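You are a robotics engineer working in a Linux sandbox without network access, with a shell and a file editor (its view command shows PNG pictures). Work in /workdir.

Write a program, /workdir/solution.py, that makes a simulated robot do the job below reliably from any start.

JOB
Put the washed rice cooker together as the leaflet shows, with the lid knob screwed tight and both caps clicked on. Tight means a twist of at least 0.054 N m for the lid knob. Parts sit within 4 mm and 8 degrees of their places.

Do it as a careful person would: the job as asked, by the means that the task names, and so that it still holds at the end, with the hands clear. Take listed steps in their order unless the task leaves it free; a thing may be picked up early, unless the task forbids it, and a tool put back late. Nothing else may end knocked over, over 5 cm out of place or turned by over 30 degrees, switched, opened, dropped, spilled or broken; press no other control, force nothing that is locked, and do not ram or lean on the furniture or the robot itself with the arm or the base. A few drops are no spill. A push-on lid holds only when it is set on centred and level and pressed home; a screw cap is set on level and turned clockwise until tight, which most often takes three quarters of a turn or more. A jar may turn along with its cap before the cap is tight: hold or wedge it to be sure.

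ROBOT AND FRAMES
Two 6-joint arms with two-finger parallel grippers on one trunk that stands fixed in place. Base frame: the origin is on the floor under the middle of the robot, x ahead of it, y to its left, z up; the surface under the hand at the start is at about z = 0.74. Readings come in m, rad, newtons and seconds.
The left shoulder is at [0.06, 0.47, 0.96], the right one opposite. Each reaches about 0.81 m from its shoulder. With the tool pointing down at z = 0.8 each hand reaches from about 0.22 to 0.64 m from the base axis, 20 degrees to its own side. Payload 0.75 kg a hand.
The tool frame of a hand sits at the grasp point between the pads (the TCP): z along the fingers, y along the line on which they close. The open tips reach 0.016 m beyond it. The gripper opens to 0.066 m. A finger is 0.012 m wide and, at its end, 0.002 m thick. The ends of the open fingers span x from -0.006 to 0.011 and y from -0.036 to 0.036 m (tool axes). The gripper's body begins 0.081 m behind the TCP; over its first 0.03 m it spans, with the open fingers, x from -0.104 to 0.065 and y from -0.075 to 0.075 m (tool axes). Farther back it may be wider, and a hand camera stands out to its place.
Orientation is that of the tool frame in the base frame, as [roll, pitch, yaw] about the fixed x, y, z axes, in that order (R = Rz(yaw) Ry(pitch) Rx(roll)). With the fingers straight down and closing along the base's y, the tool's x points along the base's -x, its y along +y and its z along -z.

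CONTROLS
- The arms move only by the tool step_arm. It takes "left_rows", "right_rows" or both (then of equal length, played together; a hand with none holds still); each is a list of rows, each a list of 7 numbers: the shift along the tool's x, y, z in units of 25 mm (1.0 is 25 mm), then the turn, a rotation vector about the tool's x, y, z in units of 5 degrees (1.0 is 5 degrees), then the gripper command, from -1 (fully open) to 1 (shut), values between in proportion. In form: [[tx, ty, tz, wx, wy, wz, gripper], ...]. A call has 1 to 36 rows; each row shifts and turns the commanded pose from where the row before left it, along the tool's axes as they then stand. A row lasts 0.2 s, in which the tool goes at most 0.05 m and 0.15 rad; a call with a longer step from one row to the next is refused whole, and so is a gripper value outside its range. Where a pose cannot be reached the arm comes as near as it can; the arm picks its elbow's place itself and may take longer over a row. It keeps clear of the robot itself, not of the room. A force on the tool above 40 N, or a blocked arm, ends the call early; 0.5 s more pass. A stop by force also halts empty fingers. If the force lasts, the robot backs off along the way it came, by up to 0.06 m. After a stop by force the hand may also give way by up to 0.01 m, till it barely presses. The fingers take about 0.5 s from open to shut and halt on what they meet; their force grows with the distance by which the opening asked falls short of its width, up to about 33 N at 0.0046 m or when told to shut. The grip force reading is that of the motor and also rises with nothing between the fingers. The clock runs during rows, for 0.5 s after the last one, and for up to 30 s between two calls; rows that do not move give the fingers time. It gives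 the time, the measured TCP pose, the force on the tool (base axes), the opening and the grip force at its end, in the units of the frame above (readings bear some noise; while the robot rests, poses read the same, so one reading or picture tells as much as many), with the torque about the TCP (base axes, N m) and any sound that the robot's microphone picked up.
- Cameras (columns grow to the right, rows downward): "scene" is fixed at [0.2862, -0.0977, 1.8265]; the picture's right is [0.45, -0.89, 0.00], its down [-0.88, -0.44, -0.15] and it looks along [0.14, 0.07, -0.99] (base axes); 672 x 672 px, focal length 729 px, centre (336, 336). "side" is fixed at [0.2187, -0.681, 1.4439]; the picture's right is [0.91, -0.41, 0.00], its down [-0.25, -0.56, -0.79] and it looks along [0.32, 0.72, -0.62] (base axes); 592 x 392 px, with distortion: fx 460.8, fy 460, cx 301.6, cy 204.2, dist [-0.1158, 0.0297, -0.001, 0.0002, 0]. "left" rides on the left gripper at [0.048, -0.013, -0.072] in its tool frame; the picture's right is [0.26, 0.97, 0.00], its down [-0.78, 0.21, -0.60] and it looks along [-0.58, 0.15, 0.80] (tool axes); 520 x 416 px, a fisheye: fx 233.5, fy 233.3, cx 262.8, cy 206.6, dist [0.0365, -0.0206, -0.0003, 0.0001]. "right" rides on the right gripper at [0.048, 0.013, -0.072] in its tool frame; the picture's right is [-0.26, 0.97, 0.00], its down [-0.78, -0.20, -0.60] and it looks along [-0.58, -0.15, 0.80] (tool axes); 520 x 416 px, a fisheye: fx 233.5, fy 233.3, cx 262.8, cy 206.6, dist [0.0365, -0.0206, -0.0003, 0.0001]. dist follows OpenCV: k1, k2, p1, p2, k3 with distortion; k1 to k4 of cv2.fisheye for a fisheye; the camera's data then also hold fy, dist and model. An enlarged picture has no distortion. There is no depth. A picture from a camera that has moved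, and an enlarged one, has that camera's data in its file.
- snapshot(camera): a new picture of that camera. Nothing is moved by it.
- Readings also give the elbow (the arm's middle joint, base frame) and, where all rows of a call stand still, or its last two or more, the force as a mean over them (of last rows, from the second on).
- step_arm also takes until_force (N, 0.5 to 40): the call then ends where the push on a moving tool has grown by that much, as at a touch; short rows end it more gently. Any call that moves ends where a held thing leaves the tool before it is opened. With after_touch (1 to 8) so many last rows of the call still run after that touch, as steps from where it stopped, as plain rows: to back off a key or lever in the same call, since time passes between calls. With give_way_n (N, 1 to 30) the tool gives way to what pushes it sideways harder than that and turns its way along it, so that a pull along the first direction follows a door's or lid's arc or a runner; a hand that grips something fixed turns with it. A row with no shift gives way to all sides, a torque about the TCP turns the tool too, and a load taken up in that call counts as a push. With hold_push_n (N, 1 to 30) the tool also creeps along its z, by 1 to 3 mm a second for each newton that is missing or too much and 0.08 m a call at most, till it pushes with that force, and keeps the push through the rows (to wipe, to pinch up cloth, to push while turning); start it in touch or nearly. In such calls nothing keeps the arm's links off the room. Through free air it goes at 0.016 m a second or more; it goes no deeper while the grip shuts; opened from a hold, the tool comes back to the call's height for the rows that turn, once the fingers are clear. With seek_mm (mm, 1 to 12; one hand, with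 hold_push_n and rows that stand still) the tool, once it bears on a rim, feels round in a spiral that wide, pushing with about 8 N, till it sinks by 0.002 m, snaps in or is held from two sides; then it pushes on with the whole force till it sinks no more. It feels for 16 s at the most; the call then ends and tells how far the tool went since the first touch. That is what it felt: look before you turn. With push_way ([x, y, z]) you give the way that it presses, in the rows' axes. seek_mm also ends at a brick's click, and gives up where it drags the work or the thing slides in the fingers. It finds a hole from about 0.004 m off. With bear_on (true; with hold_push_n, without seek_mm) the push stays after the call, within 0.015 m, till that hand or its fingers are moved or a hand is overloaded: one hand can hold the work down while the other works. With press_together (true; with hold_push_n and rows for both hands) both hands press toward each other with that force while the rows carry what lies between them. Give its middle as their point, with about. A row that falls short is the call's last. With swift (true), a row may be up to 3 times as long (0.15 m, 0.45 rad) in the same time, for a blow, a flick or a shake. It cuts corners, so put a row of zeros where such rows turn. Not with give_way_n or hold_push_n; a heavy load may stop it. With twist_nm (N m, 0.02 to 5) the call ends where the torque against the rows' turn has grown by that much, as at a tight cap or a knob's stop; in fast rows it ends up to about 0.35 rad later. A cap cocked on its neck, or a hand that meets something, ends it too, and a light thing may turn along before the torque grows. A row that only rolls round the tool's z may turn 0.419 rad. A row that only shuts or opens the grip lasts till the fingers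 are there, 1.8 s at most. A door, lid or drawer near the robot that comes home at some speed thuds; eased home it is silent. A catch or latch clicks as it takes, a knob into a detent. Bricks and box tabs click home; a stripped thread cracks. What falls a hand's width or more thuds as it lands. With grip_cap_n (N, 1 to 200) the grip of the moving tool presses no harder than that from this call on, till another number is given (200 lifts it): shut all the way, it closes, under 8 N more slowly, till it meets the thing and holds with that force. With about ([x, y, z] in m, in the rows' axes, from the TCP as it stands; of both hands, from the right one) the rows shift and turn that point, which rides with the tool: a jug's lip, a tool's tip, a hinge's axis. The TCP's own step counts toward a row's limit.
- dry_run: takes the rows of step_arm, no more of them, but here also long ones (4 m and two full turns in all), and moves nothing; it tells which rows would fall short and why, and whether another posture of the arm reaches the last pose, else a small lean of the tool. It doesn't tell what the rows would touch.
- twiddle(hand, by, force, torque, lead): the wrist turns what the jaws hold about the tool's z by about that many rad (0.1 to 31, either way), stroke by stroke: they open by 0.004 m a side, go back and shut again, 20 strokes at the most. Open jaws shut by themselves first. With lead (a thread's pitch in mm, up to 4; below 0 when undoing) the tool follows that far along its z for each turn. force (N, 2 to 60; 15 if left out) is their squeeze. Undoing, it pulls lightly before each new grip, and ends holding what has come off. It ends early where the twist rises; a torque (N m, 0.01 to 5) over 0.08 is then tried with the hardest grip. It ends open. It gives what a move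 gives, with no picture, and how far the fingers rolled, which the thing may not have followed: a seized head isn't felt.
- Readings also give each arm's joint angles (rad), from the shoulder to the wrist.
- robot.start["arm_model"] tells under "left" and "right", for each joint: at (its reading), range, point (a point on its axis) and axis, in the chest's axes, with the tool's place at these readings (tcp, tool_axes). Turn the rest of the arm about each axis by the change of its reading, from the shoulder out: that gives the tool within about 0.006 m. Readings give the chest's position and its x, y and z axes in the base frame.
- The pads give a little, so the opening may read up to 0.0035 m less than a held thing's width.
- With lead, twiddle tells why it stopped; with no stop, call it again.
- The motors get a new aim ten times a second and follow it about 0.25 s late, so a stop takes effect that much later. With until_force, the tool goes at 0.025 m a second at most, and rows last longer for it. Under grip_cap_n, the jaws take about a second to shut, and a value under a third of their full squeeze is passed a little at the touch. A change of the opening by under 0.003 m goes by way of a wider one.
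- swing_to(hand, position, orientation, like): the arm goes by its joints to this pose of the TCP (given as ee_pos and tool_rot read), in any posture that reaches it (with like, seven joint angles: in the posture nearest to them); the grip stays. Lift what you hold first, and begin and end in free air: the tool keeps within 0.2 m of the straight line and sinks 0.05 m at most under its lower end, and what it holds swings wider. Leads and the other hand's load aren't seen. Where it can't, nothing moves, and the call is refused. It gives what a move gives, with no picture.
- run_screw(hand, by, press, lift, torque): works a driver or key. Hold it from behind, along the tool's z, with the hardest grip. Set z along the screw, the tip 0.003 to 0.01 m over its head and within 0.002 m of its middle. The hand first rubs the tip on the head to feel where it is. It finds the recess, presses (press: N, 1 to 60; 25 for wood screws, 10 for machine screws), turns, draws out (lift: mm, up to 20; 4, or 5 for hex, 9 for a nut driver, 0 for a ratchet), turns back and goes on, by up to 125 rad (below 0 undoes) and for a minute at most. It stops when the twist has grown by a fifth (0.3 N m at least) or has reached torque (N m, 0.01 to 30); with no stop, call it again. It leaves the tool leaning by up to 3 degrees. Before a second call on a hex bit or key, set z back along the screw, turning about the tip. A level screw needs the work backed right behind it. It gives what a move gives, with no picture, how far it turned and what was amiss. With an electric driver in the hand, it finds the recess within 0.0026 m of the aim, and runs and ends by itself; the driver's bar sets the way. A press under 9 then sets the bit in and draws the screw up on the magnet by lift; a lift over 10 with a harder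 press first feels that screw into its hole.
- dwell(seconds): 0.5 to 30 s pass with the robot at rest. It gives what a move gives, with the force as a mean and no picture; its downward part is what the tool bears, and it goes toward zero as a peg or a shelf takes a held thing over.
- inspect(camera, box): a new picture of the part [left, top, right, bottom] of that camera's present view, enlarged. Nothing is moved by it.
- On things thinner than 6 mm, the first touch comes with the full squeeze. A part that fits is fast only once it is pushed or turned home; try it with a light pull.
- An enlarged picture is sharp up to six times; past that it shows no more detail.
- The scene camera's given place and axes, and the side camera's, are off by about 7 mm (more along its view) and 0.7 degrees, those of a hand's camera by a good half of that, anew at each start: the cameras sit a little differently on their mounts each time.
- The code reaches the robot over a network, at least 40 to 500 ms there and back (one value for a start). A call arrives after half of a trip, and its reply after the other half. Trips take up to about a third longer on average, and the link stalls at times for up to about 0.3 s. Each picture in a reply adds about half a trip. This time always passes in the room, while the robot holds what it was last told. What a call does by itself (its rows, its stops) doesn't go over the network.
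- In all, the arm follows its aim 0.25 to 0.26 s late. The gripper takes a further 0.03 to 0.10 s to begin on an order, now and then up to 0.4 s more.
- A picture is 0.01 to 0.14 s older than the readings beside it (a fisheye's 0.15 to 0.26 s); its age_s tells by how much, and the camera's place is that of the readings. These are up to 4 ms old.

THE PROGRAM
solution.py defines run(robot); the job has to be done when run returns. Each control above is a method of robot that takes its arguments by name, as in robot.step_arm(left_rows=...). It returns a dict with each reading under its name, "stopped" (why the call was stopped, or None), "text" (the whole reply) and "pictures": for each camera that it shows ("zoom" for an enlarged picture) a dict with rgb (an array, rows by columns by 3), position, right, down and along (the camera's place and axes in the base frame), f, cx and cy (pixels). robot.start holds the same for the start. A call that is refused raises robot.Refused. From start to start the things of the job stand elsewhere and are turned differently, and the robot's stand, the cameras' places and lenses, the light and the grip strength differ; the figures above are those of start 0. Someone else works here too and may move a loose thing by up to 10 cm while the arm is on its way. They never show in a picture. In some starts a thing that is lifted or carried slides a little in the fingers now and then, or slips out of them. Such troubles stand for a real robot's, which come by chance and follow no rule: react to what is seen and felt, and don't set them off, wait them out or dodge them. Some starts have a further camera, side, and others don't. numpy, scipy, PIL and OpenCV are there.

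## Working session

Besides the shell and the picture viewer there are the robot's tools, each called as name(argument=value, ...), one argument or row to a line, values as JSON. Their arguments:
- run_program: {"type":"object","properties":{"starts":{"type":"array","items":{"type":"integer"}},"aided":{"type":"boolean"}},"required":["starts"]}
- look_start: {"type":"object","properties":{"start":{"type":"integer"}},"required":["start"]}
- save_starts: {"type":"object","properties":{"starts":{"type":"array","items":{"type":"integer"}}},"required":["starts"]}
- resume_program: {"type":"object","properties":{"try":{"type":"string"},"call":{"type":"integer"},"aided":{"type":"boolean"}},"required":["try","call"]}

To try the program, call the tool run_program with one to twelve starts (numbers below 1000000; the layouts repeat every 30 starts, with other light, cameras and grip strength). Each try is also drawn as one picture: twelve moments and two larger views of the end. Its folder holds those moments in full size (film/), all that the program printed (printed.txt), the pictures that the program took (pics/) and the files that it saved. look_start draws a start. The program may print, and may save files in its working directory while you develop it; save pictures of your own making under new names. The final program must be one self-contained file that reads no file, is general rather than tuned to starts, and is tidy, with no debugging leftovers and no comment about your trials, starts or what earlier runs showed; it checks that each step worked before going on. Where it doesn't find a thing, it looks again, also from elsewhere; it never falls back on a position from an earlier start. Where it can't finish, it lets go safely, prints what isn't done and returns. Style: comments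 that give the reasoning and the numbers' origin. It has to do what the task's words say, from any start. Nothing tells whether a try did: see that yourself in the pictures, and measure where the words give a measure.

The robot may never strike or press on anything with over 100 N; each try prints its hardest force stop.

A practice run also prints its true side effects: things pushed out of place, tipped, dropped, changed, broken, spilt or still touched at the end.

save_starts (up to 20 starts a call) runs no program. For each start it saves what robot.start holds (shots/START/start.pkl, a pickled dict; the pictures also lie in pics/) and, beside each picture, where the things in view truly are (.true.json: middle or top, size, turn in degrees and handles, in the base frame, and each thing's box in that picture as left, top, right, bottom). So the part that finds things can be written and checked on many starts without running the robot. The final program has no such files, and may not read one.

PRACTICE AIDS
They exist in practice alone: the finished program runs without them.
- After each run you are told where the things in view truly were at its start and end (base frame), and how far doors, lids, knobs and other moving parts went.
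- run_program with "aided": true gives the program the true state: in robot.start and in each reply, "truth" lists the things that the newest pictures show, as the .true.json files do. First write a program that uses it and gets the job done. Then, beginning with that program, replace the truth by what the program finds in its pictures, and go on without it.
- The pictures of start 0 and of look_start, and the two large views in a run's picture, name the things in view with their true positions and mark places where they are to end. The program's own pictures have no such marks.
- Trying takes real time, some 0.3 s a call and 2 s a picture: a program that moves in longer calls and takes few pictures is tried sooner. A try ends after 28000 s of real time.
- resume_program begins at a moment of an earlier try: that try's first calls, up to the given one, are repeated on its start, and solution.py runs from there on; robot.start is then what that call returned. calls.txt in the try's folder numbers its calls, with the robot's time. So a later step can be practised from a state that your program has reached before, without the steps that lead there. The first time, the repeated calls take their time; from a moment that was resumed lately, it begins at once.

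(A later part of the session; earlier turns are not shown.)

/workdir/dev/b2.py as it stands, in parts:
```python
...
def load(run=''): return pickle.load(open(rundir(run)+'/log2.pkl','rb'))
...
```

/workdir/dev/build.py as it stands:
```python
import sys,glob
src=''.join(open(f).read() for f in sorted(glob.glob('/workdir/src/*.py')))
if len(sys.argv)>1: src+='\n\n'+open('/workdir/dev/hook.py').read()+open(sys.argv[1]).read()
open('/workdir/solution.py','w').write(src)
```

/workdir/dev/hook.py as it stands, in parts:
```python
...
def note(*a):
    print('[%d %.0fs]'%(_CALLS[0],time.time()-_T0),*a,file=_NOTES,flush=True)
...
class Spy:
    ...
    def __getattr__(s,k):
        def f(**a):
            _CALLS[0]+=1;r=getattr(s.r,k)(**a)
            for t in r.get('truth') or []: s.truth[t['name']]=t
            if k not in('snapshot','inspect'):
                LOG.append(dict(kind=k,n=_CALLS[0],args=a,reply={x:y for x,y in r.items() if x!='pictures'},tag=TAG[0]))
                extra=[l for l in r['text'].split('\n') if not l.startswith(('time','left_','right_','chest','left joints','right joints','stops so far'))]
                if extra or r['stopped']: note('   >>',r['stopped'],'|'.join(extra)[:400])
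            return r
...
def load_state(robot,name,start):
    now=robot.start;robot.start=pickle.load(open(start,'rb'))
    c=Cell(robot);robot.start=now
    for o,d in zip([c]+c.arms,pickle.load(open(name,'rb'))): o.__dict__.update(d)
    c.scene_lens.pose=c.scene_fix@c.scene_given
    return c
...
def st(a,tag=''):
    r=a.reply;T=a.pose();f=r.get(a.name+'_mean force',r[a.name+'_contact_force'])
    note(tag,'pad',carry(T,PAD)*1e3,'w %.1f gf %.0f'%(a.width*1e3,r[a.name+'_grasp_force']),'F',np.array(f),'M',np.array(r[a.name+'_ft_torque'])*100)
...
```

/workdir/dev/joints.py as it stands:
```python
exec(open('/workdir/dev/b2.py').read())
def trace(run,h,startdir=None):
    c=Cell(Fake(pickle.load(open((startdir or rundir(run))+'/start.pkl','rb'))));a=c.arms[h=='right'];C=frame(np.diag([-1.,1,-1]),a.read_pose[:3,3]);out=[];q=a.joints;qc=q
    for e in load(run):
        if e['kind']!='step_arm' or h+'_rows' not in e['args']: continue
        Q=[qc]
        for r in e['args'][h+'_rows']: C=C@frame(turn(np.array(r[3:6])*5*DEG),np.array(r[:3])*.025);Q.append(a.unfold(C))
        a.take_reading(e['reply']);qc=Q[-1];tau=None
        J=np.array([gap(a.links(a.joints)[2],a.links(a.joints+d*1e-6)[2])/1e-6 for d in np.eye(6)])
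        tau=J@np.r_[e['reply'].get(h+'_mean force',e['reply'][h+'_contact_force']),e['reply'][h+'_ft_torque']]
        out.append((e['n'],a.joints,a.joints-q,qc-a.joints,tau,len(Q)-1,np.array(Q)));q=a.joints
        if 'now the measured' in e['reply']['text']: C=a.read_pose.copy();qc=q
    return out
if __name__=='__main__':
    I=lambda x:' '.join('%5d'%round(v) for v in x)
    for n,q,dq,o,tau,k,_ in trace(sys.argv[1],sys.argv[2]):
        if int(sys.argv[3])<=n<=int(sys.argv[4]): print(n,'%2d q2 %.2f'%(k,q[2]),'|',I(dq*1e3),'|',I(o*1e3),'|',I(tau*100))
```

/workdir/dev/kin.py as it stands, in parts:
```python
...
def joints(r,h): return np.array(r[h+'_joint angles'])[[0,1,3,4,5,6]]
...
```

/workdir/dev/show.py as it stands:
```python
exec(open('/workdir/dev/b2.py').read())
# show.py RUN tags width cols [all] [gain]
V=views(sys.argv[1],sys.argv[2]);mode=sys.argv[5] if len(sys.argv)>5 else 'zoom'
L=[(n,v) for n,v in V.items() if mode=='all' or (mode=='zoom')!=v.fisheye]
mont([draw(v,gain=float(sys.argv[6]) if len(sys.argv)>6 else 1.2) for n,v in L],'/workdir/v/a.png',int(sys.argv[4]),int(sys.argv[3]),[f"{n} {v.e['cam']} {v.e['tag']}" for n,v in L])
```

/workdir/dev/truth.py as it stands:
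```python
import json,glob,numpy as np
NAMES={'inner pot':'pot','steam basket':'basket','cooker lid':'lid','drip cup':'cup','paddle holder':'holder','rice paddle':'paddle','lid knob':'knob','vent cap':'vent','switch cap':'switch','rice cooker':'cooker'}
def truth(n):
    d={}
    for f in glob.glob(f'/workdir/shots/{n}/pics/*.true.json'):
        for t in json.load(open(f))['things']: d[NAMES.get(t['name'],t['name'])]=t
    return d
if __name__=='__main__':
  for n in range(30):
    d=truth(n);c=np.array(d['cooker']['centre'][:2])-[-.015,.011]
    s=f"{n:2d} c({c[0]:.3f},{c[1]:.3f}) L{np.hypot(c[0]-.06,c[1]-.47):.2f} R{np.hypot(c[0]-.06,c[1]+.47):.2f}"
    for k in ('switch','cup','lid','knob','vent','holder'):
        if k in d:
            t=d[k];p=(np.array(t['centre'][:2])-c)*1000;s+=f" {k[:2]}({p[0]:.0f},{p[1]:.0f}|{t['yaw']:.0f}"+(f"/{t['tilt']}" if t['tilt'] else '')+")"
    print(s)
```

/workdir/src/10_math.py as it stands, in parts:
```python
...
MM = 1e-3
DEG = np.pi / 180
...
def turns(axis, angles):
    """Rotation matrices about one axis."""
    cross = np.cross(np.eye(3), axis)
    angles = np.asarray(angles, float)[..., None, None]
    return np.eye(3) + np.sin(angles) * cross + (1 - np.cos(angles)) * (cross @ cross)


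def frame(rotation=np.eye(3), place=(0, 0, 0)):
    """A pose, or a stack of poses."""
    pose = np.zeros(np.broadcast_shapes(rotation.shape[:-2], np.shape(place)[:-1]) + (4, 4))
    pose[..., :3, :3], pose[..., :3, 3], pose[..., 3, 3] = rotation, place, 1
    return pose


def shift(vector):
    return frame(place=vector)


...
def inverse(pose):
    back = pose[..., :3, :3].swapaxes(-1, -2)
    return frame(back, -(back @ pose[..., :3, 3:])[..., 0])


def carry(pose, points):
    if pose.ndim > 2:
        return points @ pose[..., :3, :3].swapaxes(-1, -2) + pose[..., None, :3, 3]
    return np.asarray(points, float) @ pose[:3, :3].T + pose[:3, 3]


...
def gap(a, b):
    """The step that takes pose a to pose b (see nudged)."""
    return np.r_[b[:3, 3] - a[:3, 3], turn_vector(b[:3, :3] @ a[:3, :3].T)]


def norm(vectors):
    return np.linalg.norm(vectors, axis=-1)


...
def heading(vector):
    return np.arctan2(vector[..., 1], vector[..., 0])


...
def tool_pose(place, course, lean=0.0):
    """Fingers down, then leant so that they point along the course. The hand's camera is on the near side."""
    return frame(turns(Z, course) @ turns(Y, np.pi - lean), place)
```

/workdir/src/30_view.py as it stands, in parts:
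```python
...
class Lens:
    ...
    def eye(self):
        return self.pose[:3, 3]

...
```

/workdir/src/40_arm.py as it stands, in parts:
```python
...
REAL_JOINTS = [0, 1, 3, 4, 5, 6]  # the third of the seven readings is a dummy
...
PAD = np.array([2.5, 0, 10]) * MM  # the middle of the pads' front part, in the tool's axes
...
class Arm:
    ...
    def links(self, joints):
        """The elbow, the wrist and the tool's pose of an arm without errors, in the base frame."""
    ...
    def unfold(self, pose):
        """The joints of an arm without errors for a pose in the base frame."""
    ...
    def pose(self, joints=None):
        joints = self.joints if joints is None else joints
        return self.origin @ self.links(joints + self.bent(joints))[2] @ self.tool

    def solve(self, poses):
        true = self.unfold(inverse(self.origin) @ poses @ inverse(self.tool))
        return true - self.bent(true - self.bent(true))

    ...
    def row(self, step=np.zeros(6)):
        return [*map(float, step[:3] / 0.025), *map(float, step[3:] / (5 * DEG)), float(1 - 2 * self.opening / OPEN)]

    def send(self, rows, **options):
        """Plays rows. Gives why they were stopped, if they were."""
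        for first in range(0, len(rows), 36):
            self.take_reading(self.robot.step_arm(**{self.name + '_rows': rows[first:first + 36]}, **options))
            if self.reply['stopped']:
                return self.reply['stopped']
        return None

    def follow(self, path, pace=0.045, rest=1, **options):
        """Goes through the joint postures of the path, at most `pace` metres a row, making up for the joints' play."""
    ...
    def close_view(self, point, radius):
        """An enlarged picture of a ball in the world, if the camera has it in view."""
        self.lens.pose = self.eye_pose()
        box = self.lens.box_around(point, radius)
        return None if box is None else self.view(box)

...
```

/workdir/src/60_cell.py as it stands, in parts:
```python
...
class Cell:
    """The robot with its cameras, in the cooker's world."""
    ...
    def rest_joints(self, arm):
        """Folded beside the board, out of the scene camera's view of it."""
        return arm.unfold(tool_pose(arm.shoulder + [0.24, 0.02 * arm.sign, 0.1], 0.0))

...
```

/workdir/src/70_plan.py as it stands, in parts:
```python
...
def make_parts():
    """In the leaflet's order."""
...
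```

View /workdir/start0/pics/000_scene.png

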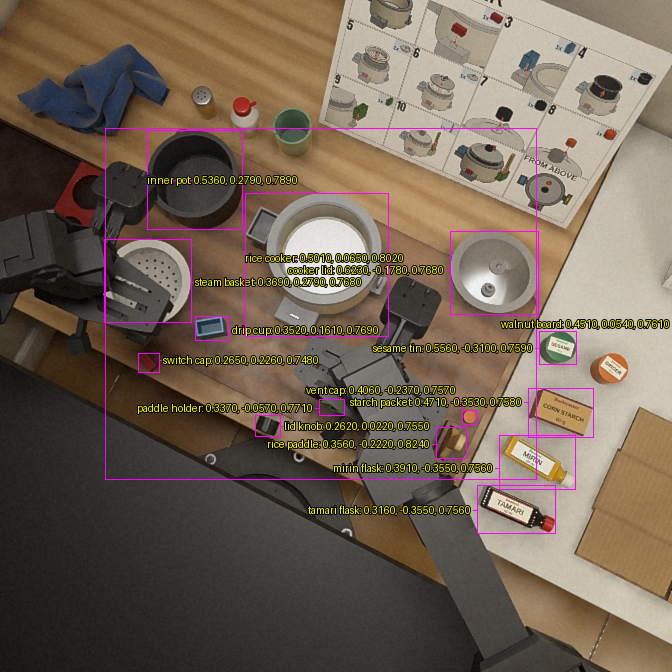

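```bash
cd /workdir && python3 dev/truth.py; cat shots/0/pics/*scene*.true.json | python3 -c "
import json,sys
d=json.load(sys.stdin)
for t in d['things']: print(t)
"; cat exp/e5.py; ls runs/013_start23 runs/013_start23/pics | head -60
```

```text
 0 c(0.516,0.054) L0.62 R0.69 sw(-251,172|-109/90) cu(-164,107|36) li(107,-232|93/11) kn(-254,-32|96/90) ve(-110,-291|-154) ho(-179,-111|12)
 1 c(0.566,0.054) L0.66 R0.73 sw(-236,27|55/37) cu(-216,82|101) li(53,-197|-80) kn(-242,-260|-74/24) ve(-60,-143|-121) ho(-67,-302|86)
 2 c(0.566,0.054) L0.66 R0.73 sw(-210,26|114) cu(-153,-67|-124) li(-24,-217|-35) kn(-242,-212|102/26) ve(-152,-243|-32) ho(-174,-117|-93)
 3 c(0.516,0.104) L0.58 R0.73 sw(-7,-184|-120) cu(-200,114|30) li(110,-236|-76/10) kn(-227,25|174) ve(-202,-76|35) ho(-200,-185|144)
 4 c(0.516,0.004) L0.65 R0.66 sw(-58,-153|161) cu(-203,-49|96) li(67,-189|-91) kn(-164,-205|173) ve(-162,-7|-92) ho(-224,4|-106)
 5 c(0.516,0.004) L0.65 R0.66 sw(-137,4|-88) cu(-176,-148|-106) li(95,-217|69) kn(-244,-155|53/23) ve(-248,-265|-167) ho(-98,-142|81)
 6 c(0.516,0.104) L0.58 R0.73 sw(-141,-217|72) cu(-164,43|101) li(-10,-239|16) kn(-156,-97|96) ve(-173,109|143) ho(-218,-212|116)
 7 c(0.566,0.054) L0.66 R0.73 sw(-207,-5|-51) cu(-229,90|-97) li(53,-226|134) kn(-239,-136|173/30) ve(-242,-293|110) ho(-82,-156|-167)
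 8 c(0.616,0.004) L0.73 R0.73 sw(-71,-140|-95) cu(-200,-71|-52) li(55,-212|-159) kn(-249,72|141) ve(-158,27|0) ho(-123,-200|-172)
 9 c(0.566,0.054) L0.66 R0.73 sw(-104,-257|79) cu(-228,-5|-48) li(96,-215|89) kn(-185,76|33) ve(-256,118|177) ho(-45,-345|63/90)
10 c(0.516,0.004) L0.65 R0.66 sw(-227,62|165) cu(-173,118|-66) li(33,-234|-123) kn(-216,-198|27) ve(-219,-13|-50) ho(-122,-202|65)
11 c(0.566,0.054) L0.66 R0.73 sw(-247,4|126) cu(-147,-86|-7) li(-27,-225|26) kn(-205,-235|59) ve(-260,-162|150) ho(-197,-335|93/51)
12 c(0.516,0.004) L0.65 R0.66 sw(-174,130|-166) cu(-228,72|-74) li(-3,-227|-171) kn(-243,16|-42/23) ve(-208,-107|102) ho(-198,-182|-102)
13 c(0.566,0.054) L0.66 R0.73 sw(-167,-242|-30) cu(-252,161|10) li(103,-201|-77/12) kn(-252,-194|-6) ve(-247,-35|54) ho(-214,-123|82)
14 c(0.566,0.054) L0.66 R0.73 sw(-244,-151|-61) cu(-158,22|-89) li(87,-200|81) kn(-238,-8|31/32) ve(-74,-226|-65) ho(-182,-158|50)
15 c(0.566,0.054) L0.66 R0.73 sw(-163,102|-155) cu(-180,-114|88) li(74,-205|-84) kn(-253,52|162) ve(-127,-207|2) ho(-248,-242|-7)
16 c(0.566,0.054) L0.66 R0.73 sw(-238,49|133/31) cu(-10,-125|-90) li(20,-230|-90) kn(-200,-137|96) ve(-243,-227|57) ho(-171,-75|114)
17 c(0.516,0.004) L0.65 R0.66 sw(-220,9|-4) cu(-158,123|74) li(89,-194|-175) kn(-92,-149|-96) ve(-250,-70|104) ho(-189,-153|-95)
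18 c(0.516,0.104) L0.58 R0.73 sw(-248,65|-114/90) cu(-152,-69|-165) li(69,-181|92) kn(-239,-201|134/30) ve(-243,111|91) ho(-78,-289|18)
19 c(0.616,0.054) L0.69 R0.76 sw(-175,-129|64) cu(-163,112|-168) li(20,-230|-90) kn(-253,-166|-158) ve(-154,45|-2) ho(-85,-202|159)
20 c(0.566,0.054) L0.66 R0.73 sw(-205,-57|104) cu(-218,60|-76) li(-16,-222|-157) kn(-228,-293|-44) ve(-169,46|78) ho(-217,-212|26)
21 c(0.616,0.104) L0.67 R0.80 sw(-226,-152|-114) cu(-175,59|42) li(10,-179|-4) kn(-198,126|-174) ve(-99,-129|84) ho(-219,-249|179)
22 c(0.516,0.004) L0.65 R0.66 sw(-225,-85|-60) cu(-106,-162|55) li(62,-224|-69) kn(-208,-159|38) ve(-240,-229|121) ho(-231,-305|-20)
23 c(0.516,0.054) L0.62 R0.69 sw(-74,-246|60) cu(-140,107|-2) li(88,-216|65) kn(-222,-223|-173) ve(-178,40|16) ho(-165,-25|164)
24 c(0.566,0.054) L0.66 R0.73 sw(-134,-42|-97) cu(-166,30|147) li(111,-207|9/10) kn(-249,-186|28) ve(-253,118|139) ho(-253,-262|-175)
25 c(0.566,0.054) L0.66 R0.73 sw(-226,-6|-89) cu(-242,-145|-88/23) li(8,-195|-171) kn(-240,-243|-169/29) ve(-106,-295|32) ho(-150,-128|79)
26 c(0.566,0.054) L0.66 R0.73 sw(-171,-236|74) cu(-166,-55|124) li(44,-204|80) kn(-244,41|-73/22) ve(-240,-81|156/38) ho(-231,-206|-34)
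27 c(0.566,0.054) L0.66 R0.73 sw(-69,-161|-39) cu(-123,-136|-161) li(38,-202|-81) kn(-253,-54|66) ve(-245,-101|114) ho(-202,-172|111)
28 c(0.566,0.054) L0.66 R0.73 sw(-215,-293|163) cu(-249,-142|-74/16) li(-13,-244|176) kn(-145,14|-153) ve(-81,-131|88) ho(-160,-209|-64)
29 c(0.516,0.004) L0.65 R0.66 sw(-166,40|30) cu(-156,118|153) li(56,-220|129) kn(-120,-237|-157) ve(-68,-248|47) ho(-82,-328|100/22)
{'name': 'inner pot', 'centre': [0.536, 0.279, 0.789], 'size': [0.132, 0.132, 0.078], 'yaw': -90.0, 'tilt': 0, 'foot_top_z': [0.75, 0.828], 'box': [147, 130, 242, 229]}
{'name': 'steam basket', 'centre': [0.369, 0.279, 0.768], 'size': [0.132, 0.132, 0.036], 'yaw': -90.0, 'tilt': 0, 'foot_top_z': [0.75, 0.786], 'box': [104, 239, 191, 322]}
{'name': 'cooker lid', 'centre': [0.623, -0.178, 0.768], 'size': [0.134, 0.134, 0.038], 'yaw': 93.0, 'tilt': 11, 'foot_top_z': [0.736, 0.8], 'box': [450, 231, 538, 314]}
{'name': 'drip cup', 'centre': [0.352, 0.161, 0.769], 'size': [0.024, 0.04, 0.038], 'yaw': 36.0, 'tilt': 0, 'foot_top_z': [0.75, 0.788], 'box': [195, 316, 228, 340]}
{'name': 'paddle holder', 'centre': [0.337, -0.057, 0.771], 'size': [0.028, 0.056, 0.042], 'yaw': 12.0, 'tilt': 0, 'foot_top_z': [0.75, 0.792], 'box': [319, 399, 344, 415]}
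{'name': 'rice paddle', 'centre': [0.356, -0.222, 0.824], 'size': [0.009, 0.046, 0.145], 'yaw': -90.0, 'tilt': 1, 'foot_top_z': [0.752, 0.897], 'box': [436, 427, 466, 458]}
{'name': 'lid knob', 'centre': [0.262, 0.022, 0.755], 'size': [0.032, 0.032, 0.022], 'yaw': 96.0, 'tilt': 90, 'foot_top_z': [0.733, 0.778], 'box': [255, 415, 280, 436]}
{'name': 'vent cap', 'centre': [0.406, -0.237, 0.757], 'size': [0.019, 0.019, 0.014], 'yaw': -154.0, 'tilt': 0, 'foot_top_z': [0.75, 0.764], 'box': [462, 410, 476, 424]}
{'name': 'switch cap', 'centre': [0.265, 0.226, 0.748], 'size': [0.026, 0.015, 0.015], 'yaw': -109.0, 'tilt': 90, 'foot_top_z': [0.74, 0.755], 'box': [138, 353, 159, 372]}
{'name': 'rice cooker', 'centre': [0.501, 0.065, 0.802], 'size': [0.212, 0.19, 0.105], 'yaw': -90.0, 'tilt': 0, 'foot_top_z': [0.75, 0.855], 'box': [245, 193, 388, 336]}
{'name': 'walnut board', 'centre': [0.451, 0.054, 0.761], 'size': [0.62, 0.33, 0.042], 'yaw': -90.0, 'tilt': 0, 'foot_top_z': [0.74, 0.782], 'box': [105, 128, 536, 479]}
{'name': 'tamari flask', 'centre': [0.316, -0.355, 0.756], 'size': [0.108, 0.033, 0.033], 'yaw': -87.0, 'tilt': 0, 'foot_top_z': [0.74, 0.773], 'box': [477, 485, 555, 533]}
{'name': 'mirin flask', 'centre': [0.391, -0.355, 0.756], 'size': [0.108, 0.033, 0.033], 'yaw': -94.0, 'tilt': 0, 'foot_top_z': [0.74, 0.773], 'box': [499, 435, 575, 489]}
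{'name': 'starch packet', 'centre': [0.471, -0.353, 0.758], 'size': [0.075, 0.045, 0.036], 'yaw': -85.0, 'tilt': 0, 'foot_top_z': [0.74, 0.776], 'box': [528, 388, 593, 437]}
{'name': 'sesame tin', 'centre': [0.556, -0.31, 0.759], 'size': [0.045, 0.045, 0.038], 'yaw': -82.0, 'tilt': 0, 'foot_top_z': [0.74, 0.778], 'box': [539, 331, 576, 364]}
def experiment(robot):
    c=Cell(robot);a=c.arms[0]
    c.arms[1].follow([c.rest_joints(c.arms[1])])
    T=tool_pose([.52,.1,.95],-10*DEG,30*DEG);q0=a.unfold(T);note(q0)
    a.follow([a.unfold(up(T,.04)),q0]);qc=q0+a.play(q0)*a.slack
    def J(): return np.array(a.reply['left_joint angles'])[REAL_JOINTS]
    def go(d,n=1,hold=0):
        nonlocal qc
        j0=J();ps=a.links(np.linspace(qc,qc+d,n+1))[2];qc=qc+d
        a.send([a.row(gap(np.eye(4),inverse(p)@x)) for p,x in zip(ps,ps[1:])]+[a.row()]*hold);return np.round((J()-j0)*1e3).astype(int)
    for j in (4,2,0,3):
        e=np.eye(6)[j]*1e-3;R=[go(e*d) for d in [40]+[3]*8+[-3]*12+[-30,30,-30,15,-15,15]]
        note('joint',j,'moves',[int(r[j]) for r in R]);note('    others',np.abs(np.delete(np.array(R),j,1)).max(0),np.delete(np.array(R),j,1).sum(0))
        R=[go(e*d,n=4,hold=1) for d in [-30,30,-30,15,-15,15]];note('   slow',[int(r[j]) for r in R])
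    e=np.eye(6)[1]*1e-3;R=[go(e*d) for d in [20]+[2]*8+[-70,70,-70,70]];note('joint 1',np.array(R).T)
    note([go(e*0,hold=3) for i in range(3)])
runs/013_start23:
cal.pkl
calls.txt
cap.pkl
film
film.png
log2.pkl
notes.txt
pics
printed.txt
solution.py
start.pkl

runs/013_start23/pics:
000_left.json
000_left.png
000_right.json
000_right.png
000_scene.json
000_scene.png
000_side.json
000_side.png
004_scene.json
004_scene.png
005_zoom.json
005_zoom.png
009_zoom.json
009_zoom.png
011_zoom.json
011_zoom.png
012_left.json
012_left.png
013_zoom.json
013_zoom.png
016_left.json
016_left.png
017_zoom.json
017_zoom.png
020_left.json
020_left.png
021_zoom.json
021_zoom.png
024_left.json
024_left.png
025_zoom.json
025_zoom.png
028_left.json
028_left.png
029_zoom.json
029_zoom.png
034_zoom.json
034_zoom.png
037_zoom.json
037_zoom.png
038_right.json
038_right.png
039_zoom.json
039_zoom.png
042_right.json
042_right.png
```

```bash
cd /workdir && cat > t1.py <<'E'
exec(open('/workdir/dev/joints.py').read().split("if __name__")[0])
D=[]
for run,h in (('013','left'),('013','right'),('014','left'),('012','left'),('011','left'),('011','right')):
    try: D+=[(o,tau,q) for n,q,dq,o,tau,k,_ in trace(run,h)]
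    except Exception as e: print(run,h,e)
O=np.array([d[0] for d in D]);T=np.array([d[1] for d in D]);print(len(O))
for j in range(6):
    A=np.c_[O[:,j],np.ones(len(O))];x=least_squares(lambda x:A@x-T[:,j],[0,0],loss='soft_l1',f_scale=.05).x
    print(j,'%.1f %.2f'%tuple(x),'res %.3f'%np.median(abs(A@x-T[:,j])),'range',np.percentile(O[:,j],[5,25,50,75,95])*1e3)
E
python3 t1.py; sed -n 1,200p runs/013_start23/notes.txt | tail -42 | cut -c1-170
```

```text
264
0 -1.4 0.04 res 0.270 range [-6.9 -0.6  0.8  2.2 18.3]
1 -2.2 -0.20 res 0.675 range [-36.9 -11.2  -6.4   3.7  83.6]
2 -8.0 -0.19 res 1.219 range [-10.8  -1.8   3.7   9.   45. ]
3 0.2 -0.01 res 0.105 range [-14.3  -8.7  -6.2  -1.   12.4]
4 1.2 0.24 res 0.780 range [-84.8 -17.3 -13.   -8.   -0.7]
5 -0.0 0.00 res 0.019 range [-35.8   1.4   5.1   8.4  20.2]
[66 93s] miss [ 3.6 -0.5  0.6  1.  -2.4 -4.5]
[67 95s]    >> None stops so far: 2, the hardest at 40 N
[67 95s] shut pad [ -77.2 -245.7    8.6] w 25.3 gf 34 F [-8.5 -4.4  2.9] M [  1. -17.  -4.]
[68 97s]    >> None stops so far: 2, the hardest at 40 N
[68 97s] lifted pad [ -78.1 -245.7   47.2] w 25.3 gf 33 F [-1.2 -0.5 -4. ] M [ 12. -19.  -8.]
[70 103s]    >> None stops so far: 2, the hardest at 40 N
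[71 104s]    >> None stops so far: 2, the hardest at 40 N
[72 105s]    >> None stops so far: 2, the hardest at 40 N
[73 106s]    >> None stops so far: 2, the hardest at 40 N
[74 107s]    >> None stops so far: 2, the hardest at 40 N
[75 107s]    >> None stops so far: 2, the hardest at 40 N
[75 107s] miss [-1.3 -1.6 -5.6 -4.4  0.9 -0.5]
[77 109s] SAVED cap.pkl after call 77
[77 109s] goal [-96.4   0.   51.7]
[78 110s]    >> None stops so far: 2, the hardest at 40 N
[78 110s] press0 pad [-94.3   3.3  72.4] w 25.3 gf 33 F [ 6.2 14.1 -1.2] M [-13.   9. -14.]
[79 112s]    >> None stops so far: 2, the hardest at 40 N
[79 112s] press1 pad [-94.1   4.1  70.5] w 25.3 gf 33 F [ 5.2 12.2 -0.9] M [-17.   9. -16.]
[80 113s]    >> None stops so far: 2, the hardest at 40 N
[80 113s] press2 pad [-93.3   4.3  69.2] w 25.3 gf 33 F [ 4.2 10.  -0.6] M [-15.   8. -12.]
[81 114s]    >> None stops so far: 2, the hardest at 40 N
[81 114s] press3 pad [-92.9   5.   69.5] w 25.3 gf 33 F [3.4 8.1 0.3] M [-15.  10. -13.]
[82 115s]    >> None stops so far: 2, the hardest at 40 N
[82 115s] press4 pad [-92.7   5.2  67.6] w 25.3 gf 33 F [2.3 6.1 1.3] M [-12.  13. -10.]
[83 116s]    >> None stops so far: 2, the hardest at 40 N
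[83 116s] press5 pad [-92.7   5.   65.1] w 25.3 gf 33 F [2.2 6.1 1. ] M [-14.  11. -13.]
[84 117s]    >> None stops so far: 2, the hardest at 40 N
[84 117s] press6 pad [-92.2   5.9  64.5] w 25.3 gf 33 F [-0.5 -0.3  2. ] M [-16.  10.  -9.]
[85 118s]    >> None stops so far: 2, the hardest at 40 N
[85 118s] press7 pad [-92.    5.9  61.1] w 25.3 gf 33 F [ -5.6 -11.8   4.5] M [-19.  10. -14.]
[86 120s]    >> None stops so far: 2, the hardest at 40 N
[86 120s] press8 pad [-91.    7.1  60.1] w 25.3 gf 33 F [-3.6 -8.1  6. ] M [-23.  12. -13.]
[87 122s]    >> None stops so far: 2, the hardest at 40 N
[87 122s] press9 pad [-90.4   8.3  59.7] w 25.3 gf 33 F [-3.2 -4.2  8.8] M [-24.  12. -14.]
[88 124s]    >> None stops so far: 2, the hardest at 40 N
[88 124s] press10 pad [-93.5  10.4  52.4] w 25.3 gf 33 F [-4.3 -3.6  9. ] M [-20.  14. -15.]
[89 125s]    >> None stops so far: 2, the hardest at 40 N
[89 125s] press11 pad [-95.3  11.   49.1] w 25.3 gf 33 F [-5.3 -2.4  9.7] M [-26.  16. -27.]
[91 128s]    >> None stops so far: 2, the hardest at 40 N
[91 128s] open pad [-93.8   9.2  45.3] w 32.8 gf 2 F [ -7.2 -10.7   8.1] M [ 0. -3.  0.]
[92 129s]    >> None stops so far: 2, the hardest at 40 N
[94 130s] end
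```

```bash
cd /workdir && sed -i "s/if not l.startswith(('time','left_'/if not l.startswith(('stops so far','time','left_'/; s/extra=\[l for l in r\['text'\].split('\\\\n')/extra=[l for l in r['text'].split('\\\\n')/" dev/hook.py && grep -n "extra" dev/hook.py && python3 - <<'E'
import pickle
L=pickle.load(open('/workdir/runs/013_start23/log2.pkl','rb'))
print([e for e in L if e['kind']=='step_arm'][-1]['reply']['text'])
E
cat > exp/e6.py <<'E'
def experiment(robot):
    c=load_state(robot,'../013_start23/cap.pkl','../013_start23/start.pkl');a=c.arms[1];part=make_parts()[0]
    a.send([a.row()]);st(a,'start');note(a.joints)
    def cart(d,n=1,hold=2,**k):
        D=gap(np.eye(4),inverse(a.read_pose)@shift(np.array(d)*MM)@a.read_pose)/n;return a.send([a.row(D)]*n+[a.row()]*hold,**k)
    goal=np.array([-96.4,0,51.7+12])*MM
    for i in range(6):
        e=(goal-carry(a.pose(),PAD))/MM
        if norm(e[:2])<1 and abs(e[2])<2: break
        a.follow([a.solve(shift(e*MM)@a.pose())]);st(a,'corr')
    a.close_view(carry(part.home,[0,0,.015]),.035)
    down=[float(x) for x in a.pose()[:3,:3].T@-Z]
    a.send([a.row()]*8,hold_push_n=10,seek_mm=4,push_way=down);st(a,'seek');note(a.reply['text'])
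    a.close_view(carry(part.home,[0,0,.015]),.035)
    a.send([a.row()]*12,hold_push_n=20,push_way=down);st(a,'push');note(a.reply['text'])
    a.close_view(carry(part.home,[0,0,.015]),.035)
E
python3 dev/build.py exp/e6.py
```

```text
25:                extra=[l for l in r['text'].split('\n') if not l.startswith(('stops so far','time','left_','right_','chest','left joints','right joints','stops so far'))]
26:                if extra or r['stopped']: note('   >>',r['stopped'],'|'.join(extra)[:400])
time: 154.2
left_ee_pos: [0.295, 0.45, 1.0711]
left_tool_rot: [-3.112, 0.047, -3.136]
left_contact_force: [2.0, 0.3, 0.9]
left_ft_torque: [-0.05, -0.02, 0.02]
left_width: 0.0
left_grasp_force: 0.0
left_joint angles: [0.063, -0.438, 0.0, 1.963, 0.026, 1.569, 0.066]
left_elbow: [-0.013, 0.4752, 1.2569]
right_ee_pos: [0.4119, 0.0739, 0.8759]
right_tool_rot: [3.072, -0.639, 0.103]
right_contact_force: [0.3, -0.6, -3.7]
right_ft_torque: [0.09, -0.11, 0.06]
right_width: 0.0323
right_grasp_force: 0.1
right_joint angles: [1.168, 1.087, 0.0, 0.52, -0.611, 1.312, -1.96]
right_elbow: [0.1752, -0.2, 1.047]
right joints allow a turn about the tool's z of: [4.887, -1.047]
chest position: [-0.0001, 0.0001, 0.9599]
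chest axes: [[1.0, 0.0, 0.0], [0.0, 1.0, 0.0], [0.0, 0.0, 1.0]]
stops so far: 2, the hardest at 40 N
```

resume_program(
  try="013_start23",
  call=77,
  aided=true,
)

```text
start 23: the program ran to its end; ended at 148 s after 7 calls; force stops 2, the hardest at 40 N; side effects: rc body is still touched; rc key is still touched; picture: runs/015_start23/film.png
truly, at the start (base frame, m): inner pot middle [0.536, 0.279, 0.789], turned -90.0 degrees; steam basket middle [0.369, 0.279, 0.768], turned -90.0 degrees; cooker lid middle [0.604, -0.162, 0.769], turned 65.0 degrees; drip cup middle [0.376, 0.161, 0.769], turned -2.0 degrees; paddle holder middle [0.351, 0.029, 0.771], turned 164.0 degrees; rice paddle middle [0.356, -0.222, 0.824], turned -90.0 degrees; lid knob middle [0.294, -0.169, 0.761], turned -173.0 degrees; vent cap middle [0.338, 0.094, 0.757], turned 16.0 degrees; switch cap middle [0.442, -0.192, 0.757], turned 60.0 degrees; rice cooker middle [0.501, 0.065, 0.802], turned -90.0 degrees; walnut board middle [0.451, 0.054, 0.761], turned -90.0 degrees; tamari flask middle [0.316, -0.355, 0.756], turned -87.0 degrees; mirin flask middle [0.391, -0.355, 0.756], turned -94.0 degrees; starch packet middle [0.471, -0.353, 0.758], turned -85.0 degrees; green teacup middle [0.674, 0.189, 0.773], turned -90.0 degrees; sesame tin middle [0.556, -0.31, 0.759], turned -82.0 degrees
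truly, at the end (base frame, m): inner pot middle [0.536, 0.279, 0.789], turned -90.0 degrees; steam basket middle [0.369, 0.279, 0.768], turned -90.0 degrees; cooker lid middle [0.604, -0.162, 0.769], turned 65.0 degrees; drip cup middle [0.376, 0.161, 0.769], turned -2.0 degrees; paddle holder middle [0.351, 0.029, 0.771], turned 164.0 degrees; rice paddle middle [0.357, -0.222, 0.824], turned -90.0 degrees; lid knob middle [0.294, -0.169, 0.761], turned -173.0 degrees; vent cap middle [0.338, 0.094, 0.757], turned 16.0 degrees; switch cap middle [0.417, 0.073, 0.797], turned -90.0 degrees; walnut board middle [0.451, 0.054, 0.761], turned -90.0 degrees; rice cooker middle [0.496, 0.066, 0.806], turned -95.0 degrees; green teacup middle [0.674, 0.189, 0.773], turned -90.0 degrees; white cruet middle [0.666, 0.269, 0.778], turned -50.0 degrees; dinner tray middle [0.394, 0.534, 0.749], turned -90.0 degrees; yellow shaker middle [0.661, 0.339, 0.766], turned -90.0 degrees; sesame tin middle [0.556, -0.31, 0.759], turned -82.0 degrees
truly, parts that move: brown carton left bottom flap turns from 90 (shut) to 0 (open) degrees: 0 at the start, 0 to 0 on the way, 0 at the end; brown carton front bottom flap turns from 90 (shut) to 0 (open) degrees: 0 at the start, 0 to 0 on the way, 0 at the end; brown carton left wall turns from 90 (shut) to 0 (open) degrees: 2 at the start, 2 to 2 on the way, 2 at the end
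```

```bash
cd /workdir && cat runs/015_start23/notes.txt | grep -v "^left_\|^chest" | cut -c1-400; python3 dev/show.py '' '' 420 3 zoom 1.3
```

```text
[1 82s] start pad [-94.8   3.   74.7] w 25.3 gf 33 F [ 5.4 13.2 -2.2] M [ -9.  11. -17.]
[1 82s] [ 1.2  1.1  0.6 -0.6  1.2 -1.9]
[2 83s] corr pad [-95.9  -0.7  61.9] w 25.3 gf 33 F [ 6.8 15.  -1.3] M [-13.  11.  -8.]
[4 90s]    >> stopped in row 8 (right hand): it sank and bears again, or is held from two sides; the commanded pose is now the measured one the right tool went since the first touch: [-0.0011, 0.0025, -0.0051]|stopped in row 8 (right hand): it sank and bears again, or is held from two sides; the commanded pose is now the measured one
[4 90s] seek pad [-91.1   8.3  54.9] w 25.3 gf 33 F [-2.   1.1  6.2] M [12. -4.  8.]
[4 90s] time: 144.9
right_ee_pos: [0.4129, 0.0794, 0.8209]
right_tool_rot: [3.134, -0.665, 0.086]
right_contact_force: [-2.0, -6.9, 1.9]
right_mean force: [-2.05, 1.07, 6.19]
right_ft_torque: [0.12, -0.04, 0.08]
right_width: 0.0253
right_grasp_force: 33.2
right_joint angles: [1.168, 1.1, 0.0, 0.691, -0.661, 1.107, -1.826]
right_elbow: [0.1752, -0.199, 1.0429]
right joints allow a turn about the tool's z of: [4.887, -1.222]
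the right tool went since the first touch: [-0.0011, 0.0025, -0.0051]
stops so far: 2, the hardest at 40 N
stopped in row 8 (right hand): it sank and bears again, or is held from two sides; the commanded pose is now the measured one
[6 95s] push pad [-92.4  17.6  46.5] w 25.3 gf 33 F [-10.3 -12.2  13.5] M [-44.  31. -46.]
[6 95s] time: 148.1
right_ee_pos: [0.4107, 0.0888, 0.8123]
right_tool_rot: [-3.108, -0.682, 0.063]
right_contact_force: [-14.7, -16.2, 19.5]
right_mean force: [-10.32, -12.18, 13.53]
right_ft_torque: [-0.44, 0.31, -0.46]
right_width: 0.0253
right_grasp_force: 33.2
right_joint angles: [1.178, 1.129, 0.0, 0.667, -0.677, 1.077, -1.791]
right_elbow: [0.174, -0.196, 1.034]
right joints allow a turn about the tool's z of: [4.712, -1.222]
stops so far: 2, the hardest at 40 N
[7 96s] end
```

View /workdir/v/a.png

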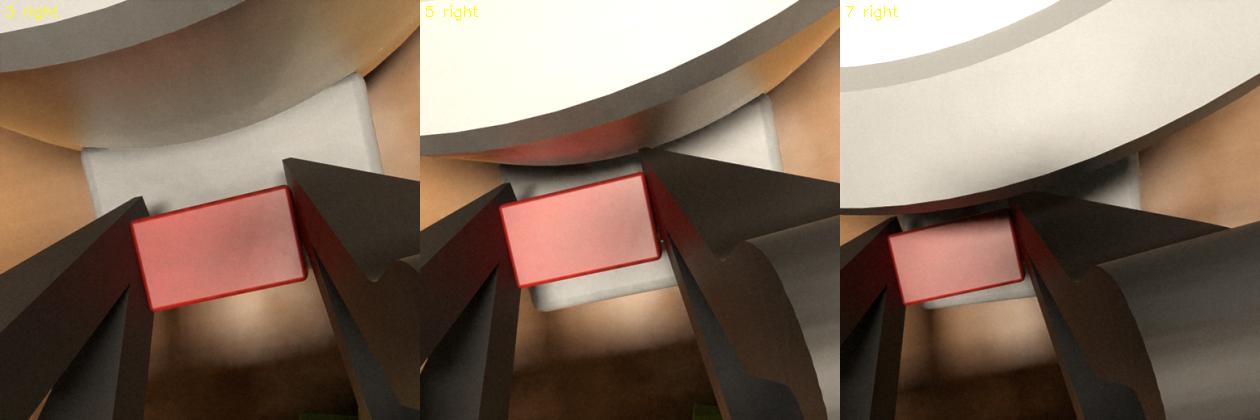

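```bash
cd /workdir && cut -c1-250 runs/014_start0/notes.txt | grep -v ">>"
```

```text
[1 2s] [ 0.8  0.6  1.2 -0.4  1.   0.7]
[29 14s] joint 4 moves [31, 11, 1, 6, 1, 4, 5, 4, 1, 2, 4, 0, -7, 0, -13, 0, 0, -5, -5, 0, 0, -28, 17, -19, 2, -9, 5]
[29 14s]     others [1 3 4 9 7] [ 0 10 -2 -5  7]
[35 18s]    slow [-12, 19, -17, -2, -2, -1]
[62 29s] joint 2 moves [39, 7, 5, 2, 0, 5, 2, 0, 1, 0, 0, -5, 0, -2, -1, 0, -11, -7, 0, 0, -3, -28, 17, -19, 4, -4, 9]
[62 29s]     others [ 0  2  7  9 11] [ 0  2 -2  7  4]
[68 34s]    slow [-23, 16, -25, 13, -18, 9]
[95 44s] joint 0 moves [37, 2, 3, 4, 3, 2, 4, 3, 4, 0, -2, -4, -1, -2, -4, -1, -4, -2, -5, -5, -2, -30, 25, -25, 7, -5, 7]
[95 44s]     others [2 5 5 4 3] [ 2 16 -4 -2  4]
[101 49s]    slow [-26, 28, -26, 8, -7, 7]
[128 60s] joint 3 moves [31, 11, 0, 0, 5, 3, 0, 9, 2, 0, 0, -2, 0, 0, -9, -3, 0, -9, -2, 0, -5, -24, 19, -21, 0, -4, 11]
[128 60s]     others [2 1 5 6 3] [ 2  1  4 -6 -2]
[134 63s]    slow [-28, 28, -28, 9, -11, 9]
[147 68s] joint 1 [[  0  -2   0   0   0   0   0   0   0   0   0   0   0]
 [  2   2   2   5   2   0   0   7   1 -29  21 -23  24]
 [  1   0   0   0   0   0   2   0   0   0   2   0   3]
 [  7   0   0   3  -3   0  -2   4   0  -2   0   0  -4]
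 [ -2   0  -4   4   0  -4  -3   7  -2   0  -2   0  -5]
 [ -5   0   0   0   0   0   1  -1   0   0   0   0   1]]
[150 70s] [array([0, 2, 2, 0, 0, 0]), array([0, 2, 0, 0, 2, 0]), array([0, 0, 0, 0, 0, 0])]
[150 70s] end
```

```bash
cd /workdir && sed -i "s/if extra or r\['stopped'\]: note/extra=[l for l in extra if l]\n                if extra or r['stopped']: note/" dev/hook.py && cat > exp/e7.py <<'E'
def experiment(robot):
    c=Cell(robot);a=c.arms[0]
    c.arms[1].follow([c.rest_joints(c.arms[1])])
    T=tool_pose([.46,.06,.95],-10*DEG,35*DEG);q0=a.unfold(T);note(q0)
    qc=a.joints.copy()
    a.send([a.row()]);qc=a.unfold(frame(np.diag([-1.,1,-1]),a.read_pose[:3,3]))
    def go(Q,hold=0):
        nonlocal qc
        ps=a.links(np.vstack([qc,Q]))[2];qc=np.array(Q)[-1]
        a.send([a.row(gap(np.eye(4),inverse(p)@x)) for p,x in zip(ps,ps[1:])]+[a.row()]*hold)
    def ramp(p,q,n): return list(np.linspace(p,q,n+1)[1:])
    go(ramp(qc,q0,20))
    R=turns(Z,heading(T[:3,3]-a.shoulder))
    def stat(name,f,n=8):
        E=[];J=[]
        for i in range(n): f();E.append((a.read_pose[:3,3]-T[:3,3])@R*1e3);J.append((a.joints-q0)*1e3)
        E=np.array(E);J=np.array(J);note(name,'mean',E.mean(0),'sd',np.round(E.std(0),2).tolist(),'J',J.mean(0),'sd',J.std(0));return J
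    d=np.array([20,70,30,30,30,30])*1e-3
    J=stat('A4',lambda:go(ramp(qc,q0-d,2)+[q0-d]+ramp(q0-d,q0,4),1));note(J);note(np.array(a.reply['left_joint angles'])[REAL_JOINTS]*1e3-a.joints*1e3)
    stat('A1',lambda:go(ramp(qc,q0-d,2)+[q0-d]+ramp(q0-d,q0,1),1))
    stat('A12',lambda:go(ramp(qc,q0-d,2)+[q0-d]+ramp(q0-d,q0,12),1))
    stat('A4h6',lambda:go(ramp(qc,q0-d,2)+[q0-d]+ramp(q0-d,q0,4),6))
    d=np.array([20,70,-30,-30,-30,-30])*1e-3
    stat('B4',lambda:go(ramp(qc,q0-d,2)+[q0-d]+ramp(q0-d,q0,4),1))
    rng=np.random.default_rng(0);amp=np.array([8,0,14,14,16,14])*1e-3
    def dith(k,n):
        p=q0+rng.uniform(-1,1,6)*.03;p[1]=q0[1]-.07
        go(ramp(qc,p,2)+[p]+ramp(p,q0,3)+[q0+amp*(-1)**i*(1-i/n) for i in range(n) for _ in range(k)]+[q0],1)
    stat('D1',lambda:dith(1,16));stat('D2',lambda:dith(2,10))
    def tiny():
        go([q0+np.eye(6)[0]*1e-4,q0],1)
    note(stat('tiny',tiny))
E
python3 dev/build.py exp/e7.py
```

```text
(no output)
```

run_program(
  starts=[0],
  aided=true,
)

```text
start 0: the program ran to its end; ended at 27 s after 12 calls; force stops 0; side effects: none; picture: runs/016_start0/film.png
truly, at the start (base frame, m): inner pot middle [0.536, 0.279, 0.789], turned -90.0 degrees; steam basket middle [0.369, 0.279, 0.768], turned -90.0 degrees; cooker lid middle [0.623, -0.178, 0.768], turned 93.0 degrees; drip cup middle [0.352, 0.161, 0.769], turned 36.0 degrees; paddle holder middle [0.337, -0.057, 0.771], turned 12.0 degrees; rice paddle middle [0.356, -0.222, 0.824], turned -90.0 degrees; lid knob middle [0.262, 0.022, 0.755], turned 96.0 degrees; vent cap middle [0.406, -0.237, 0.757], turned -154.0 degrees; switch cap middle [0.265, 0.226, 0.748], turned -109.0 degrees; rice cooker middle [0.501, 0.065, 0.802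], turned -90.0 degrees; walnut board middle [0.451, 0.054, 0.761], turned -90.0 degrees; tamari flask middle [0.316, -0.355, 0.756], turned -87.0 degrees; mirin flask middle [0.391, -0.355, 0.756], turned -94.0 degrees; starch packet middle [0.471, -0.353, 0.758], turned -85.0 degrees; sesame tin middle [0.556, -0.31, 0.759], turned -82.0 degrees
truly, at the end (base frame, m): inner pot middle [0.536, 0.279, 0.789], turned -90.0 degrees; steam basket middle [0.369, 0.279, 0.768], turned -90.0 degrees; cooker lid middle [0.623, -0.178, 0.768], turned 93.0 degrees; drip cup middle [0.352, 0.161, 0.769], turned 36.0 degrees; paddle holder middle [0.337, -0.057, 0.771], turned 12.0 degrees; rice paddle middle [0.356, -0.222, 0.824], turned -90.0 degrees; lid knob middle [0.262, 0.022, 0.755], turned 96.0 degrees; vent cap middle [0.406, -0.237, 0.757], turned -154.0 degrees; switch cap middle [0.265, 0.226, 0.748], turned -109.0 degrees; rice cooker middle [0.501, 0.065, 0.802], turned -90.0 degrees; walnut board middle [0.451, 0.054, 0.761], turned -90.0 degrees; green teacup middle [0.674, 0.189, 0.773], turned -90.0 degrees; tamari flask middle [0.316, -0.355, 0.756], turned -87.0 degrees; brown carton left bottom flap middle [0.336, -0.525, 0.748], turned to 0.0 degrees (shut 90.0, open 0.0); mirin flask middle [0.391, -0.355, 0.756], turned -94.0 degrees; white cruet middle [0.666, 0.269, 0.778], turned -50.0 degrees
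truly, parts that move: brown carton left bottom flap turns from 90 (shut) to 0 (open) degrees: 0 at the start, 0 to 0 on the way, 0 at the end; brown carton front bottom flap turns from 90 (shut) to 0 (open) degrees: 0 at the start, 0 to 0 on the way, 0 at the end; brown carton left wall turns from 90 (shut) to 0 (open) degrees: 2 at the start, 2 to 2 on the way, 2 at the end
```

```bash
cd /workdir && cut -c1-250 $(ls -d runs/* | tail -1)/notes.txt
```

```text
[1 1s] [ 0.9  0.5  1.3 -0.5  0.9  1. ]
[11 12s] A4 mean [0.7 1.3 5.1] sd [1.0, 0.75, 0.95] J [ -3.3  -5.1  -8.4   6.5   6.7 -12.7] sd [1.9 3.2 7.  3.5 4.2 6. ]
[11 12s] [[ -2.8  -0.6 -16.2   7.7  13.  -16.1]
 [ -5.7  -4.4  -7.9   7.7   1.5 -14.4]
 [  0.8 -10.7   5.3   1.6   1.4  -1.8]
 [ -3.6  -9.5  -0.2   2.5   2.3  -6.7]
 [ -5.8  -4.2 -15.4  13.7   9.4 -20.9]
 [ -3.3  -5.8 -11.9   7.3  11.  -19.2]
 [ -2.4  -2.5  -9.    6.4   7.3 -10.5]
 [ -3.5  -3.  -12.1   5.1   8.3 -12. ]]
[11 12s] [-0.7  2.1 -2.5  1.1  0.7 -2.9]
[12 12s] Traceback (most recent call last):
  File "solution.py", line 1195, in run
    try: experiment(robot)
         ~~~~~~~~~~^^^^^^^
  File "solution.py", line 1253, in experiment
    stat('A1',lambda:go(ramp(qc,q0-d,2)+[q0-d]+ramp(q0-d,q0,1),1))
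    ~~~~^^^^^^^^^^^^^^^^^^^^^^^^^^^^^^^^^^^^^^^^^^^^^^^^^^^^^^^^^^
  File "solution.py", line 1249, in stat
    for i in range(n): f();E.append((a.read_pose[:3,3]-T[:3,3])@R*1e3);J.append((a.joints-q0)*1e3)
                       ~^^
  File "solution.py", line 1253, in <lambda>
    stat('A1',lambda:go(ramp(qc,q0-d,2)+[q0-d]+ramp(q0-d,q0,1),1))
                     ~~^^^^^^^^^^^^^^^^^^^^^^^^^^^^^^^^^^^^^^^^^^
  File "solution.py", line 1243, in go
    a.send([a.row(gap(np.eye(4),inverse(p)@x)) for p,x in zip(ps,ps[1:])]+[a.row()]*hold)
    ~~~~~~^^^^^^^^^^^^^^^^^^^^^^^^^^^^^^^^^^^^^^^^^^^^^^^^^^^^^^^^^^^^^^^^^^^^^^^^^^^^^^^
  File "solution.py", line 613, in send
    self.take_reading(self.robot.step_arm(**{self.name + '_rows': rows[first:first + 36]}, **options))
                      ~~~~~~~~~~~~~~~~~~~^^^^^^^^^^^^^^^^^^^^^^^^^^^^^^^^^^^^^^^^^^^^^^^^^^^^^^^^^^^^
  File "solution.py", line 1171, in f
    _CALLS[0]+=1;r=getattr(s.r,k)(**a)
                   ~~~~~~~~~~~~~~^^^^^
           ~~~~~~~~~~~~^^
Refused: row 4 steps farther than a row can; nothing moved

[12 12s] end
```

```bash
cd /workdir && python3 - <<'E'
s=open('exp/e7.py').read()
s=s[:s.index("    def stat")]+'''    def stat(name,f,n=8,show=True):
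        E=[];J=[];K=[]
        for i in range(n): f();g=gap(T,a.read_pose);E.append(np.r_[g[:3]@R,g[3:]@R]*1e3);J.append((a.joints-q0)*1e3);K.append((np.array(a.reply['left_joint angles'])[REAL_JOINTS]-q0)*1e3)
        E=np.array(E);J=np.array(J);note(name,'mean',E.mean(0),'sd',E.std(0),'J',J.mean(0),'sd',J.std(0))
        if show: note('\\n'+'\\n'.join(f'{e} {j} {np.round(k).astype(int)}' for e,j,k in zip(E,J,K)))
    d=np.array([20,70,30,30,30,30])*1e-3
    stat('A4',lambda:go(ramp(qc,q0-d,2)+[q0-d]+ramp(q0-d,q0,4),1))
    stat('hold',lambda:go([q0],3),6)
    stat('tiny',lambda:go([q0+np.eye(6)[0]*1e-4,q0],1),10)
    stat('waist',lambda:go([q0+np.eye(6)[0]*2e-2,q0],1),10)
    stat('A12',lambda:go(ramp(qc,q0-d,2)+[q0-d]+ramp(q0-d,q0,12),1),show=0)
    stat('A4h8',lambda:go(ramp(qc,q0-d,2)+[q0-d]+ramp(q0-d,q0,4),8),show=0)
'''
open('exp/e7.py','w').write(s)
E
python3 dev/build.py exp/e7.py
```

```text
(no output)
```

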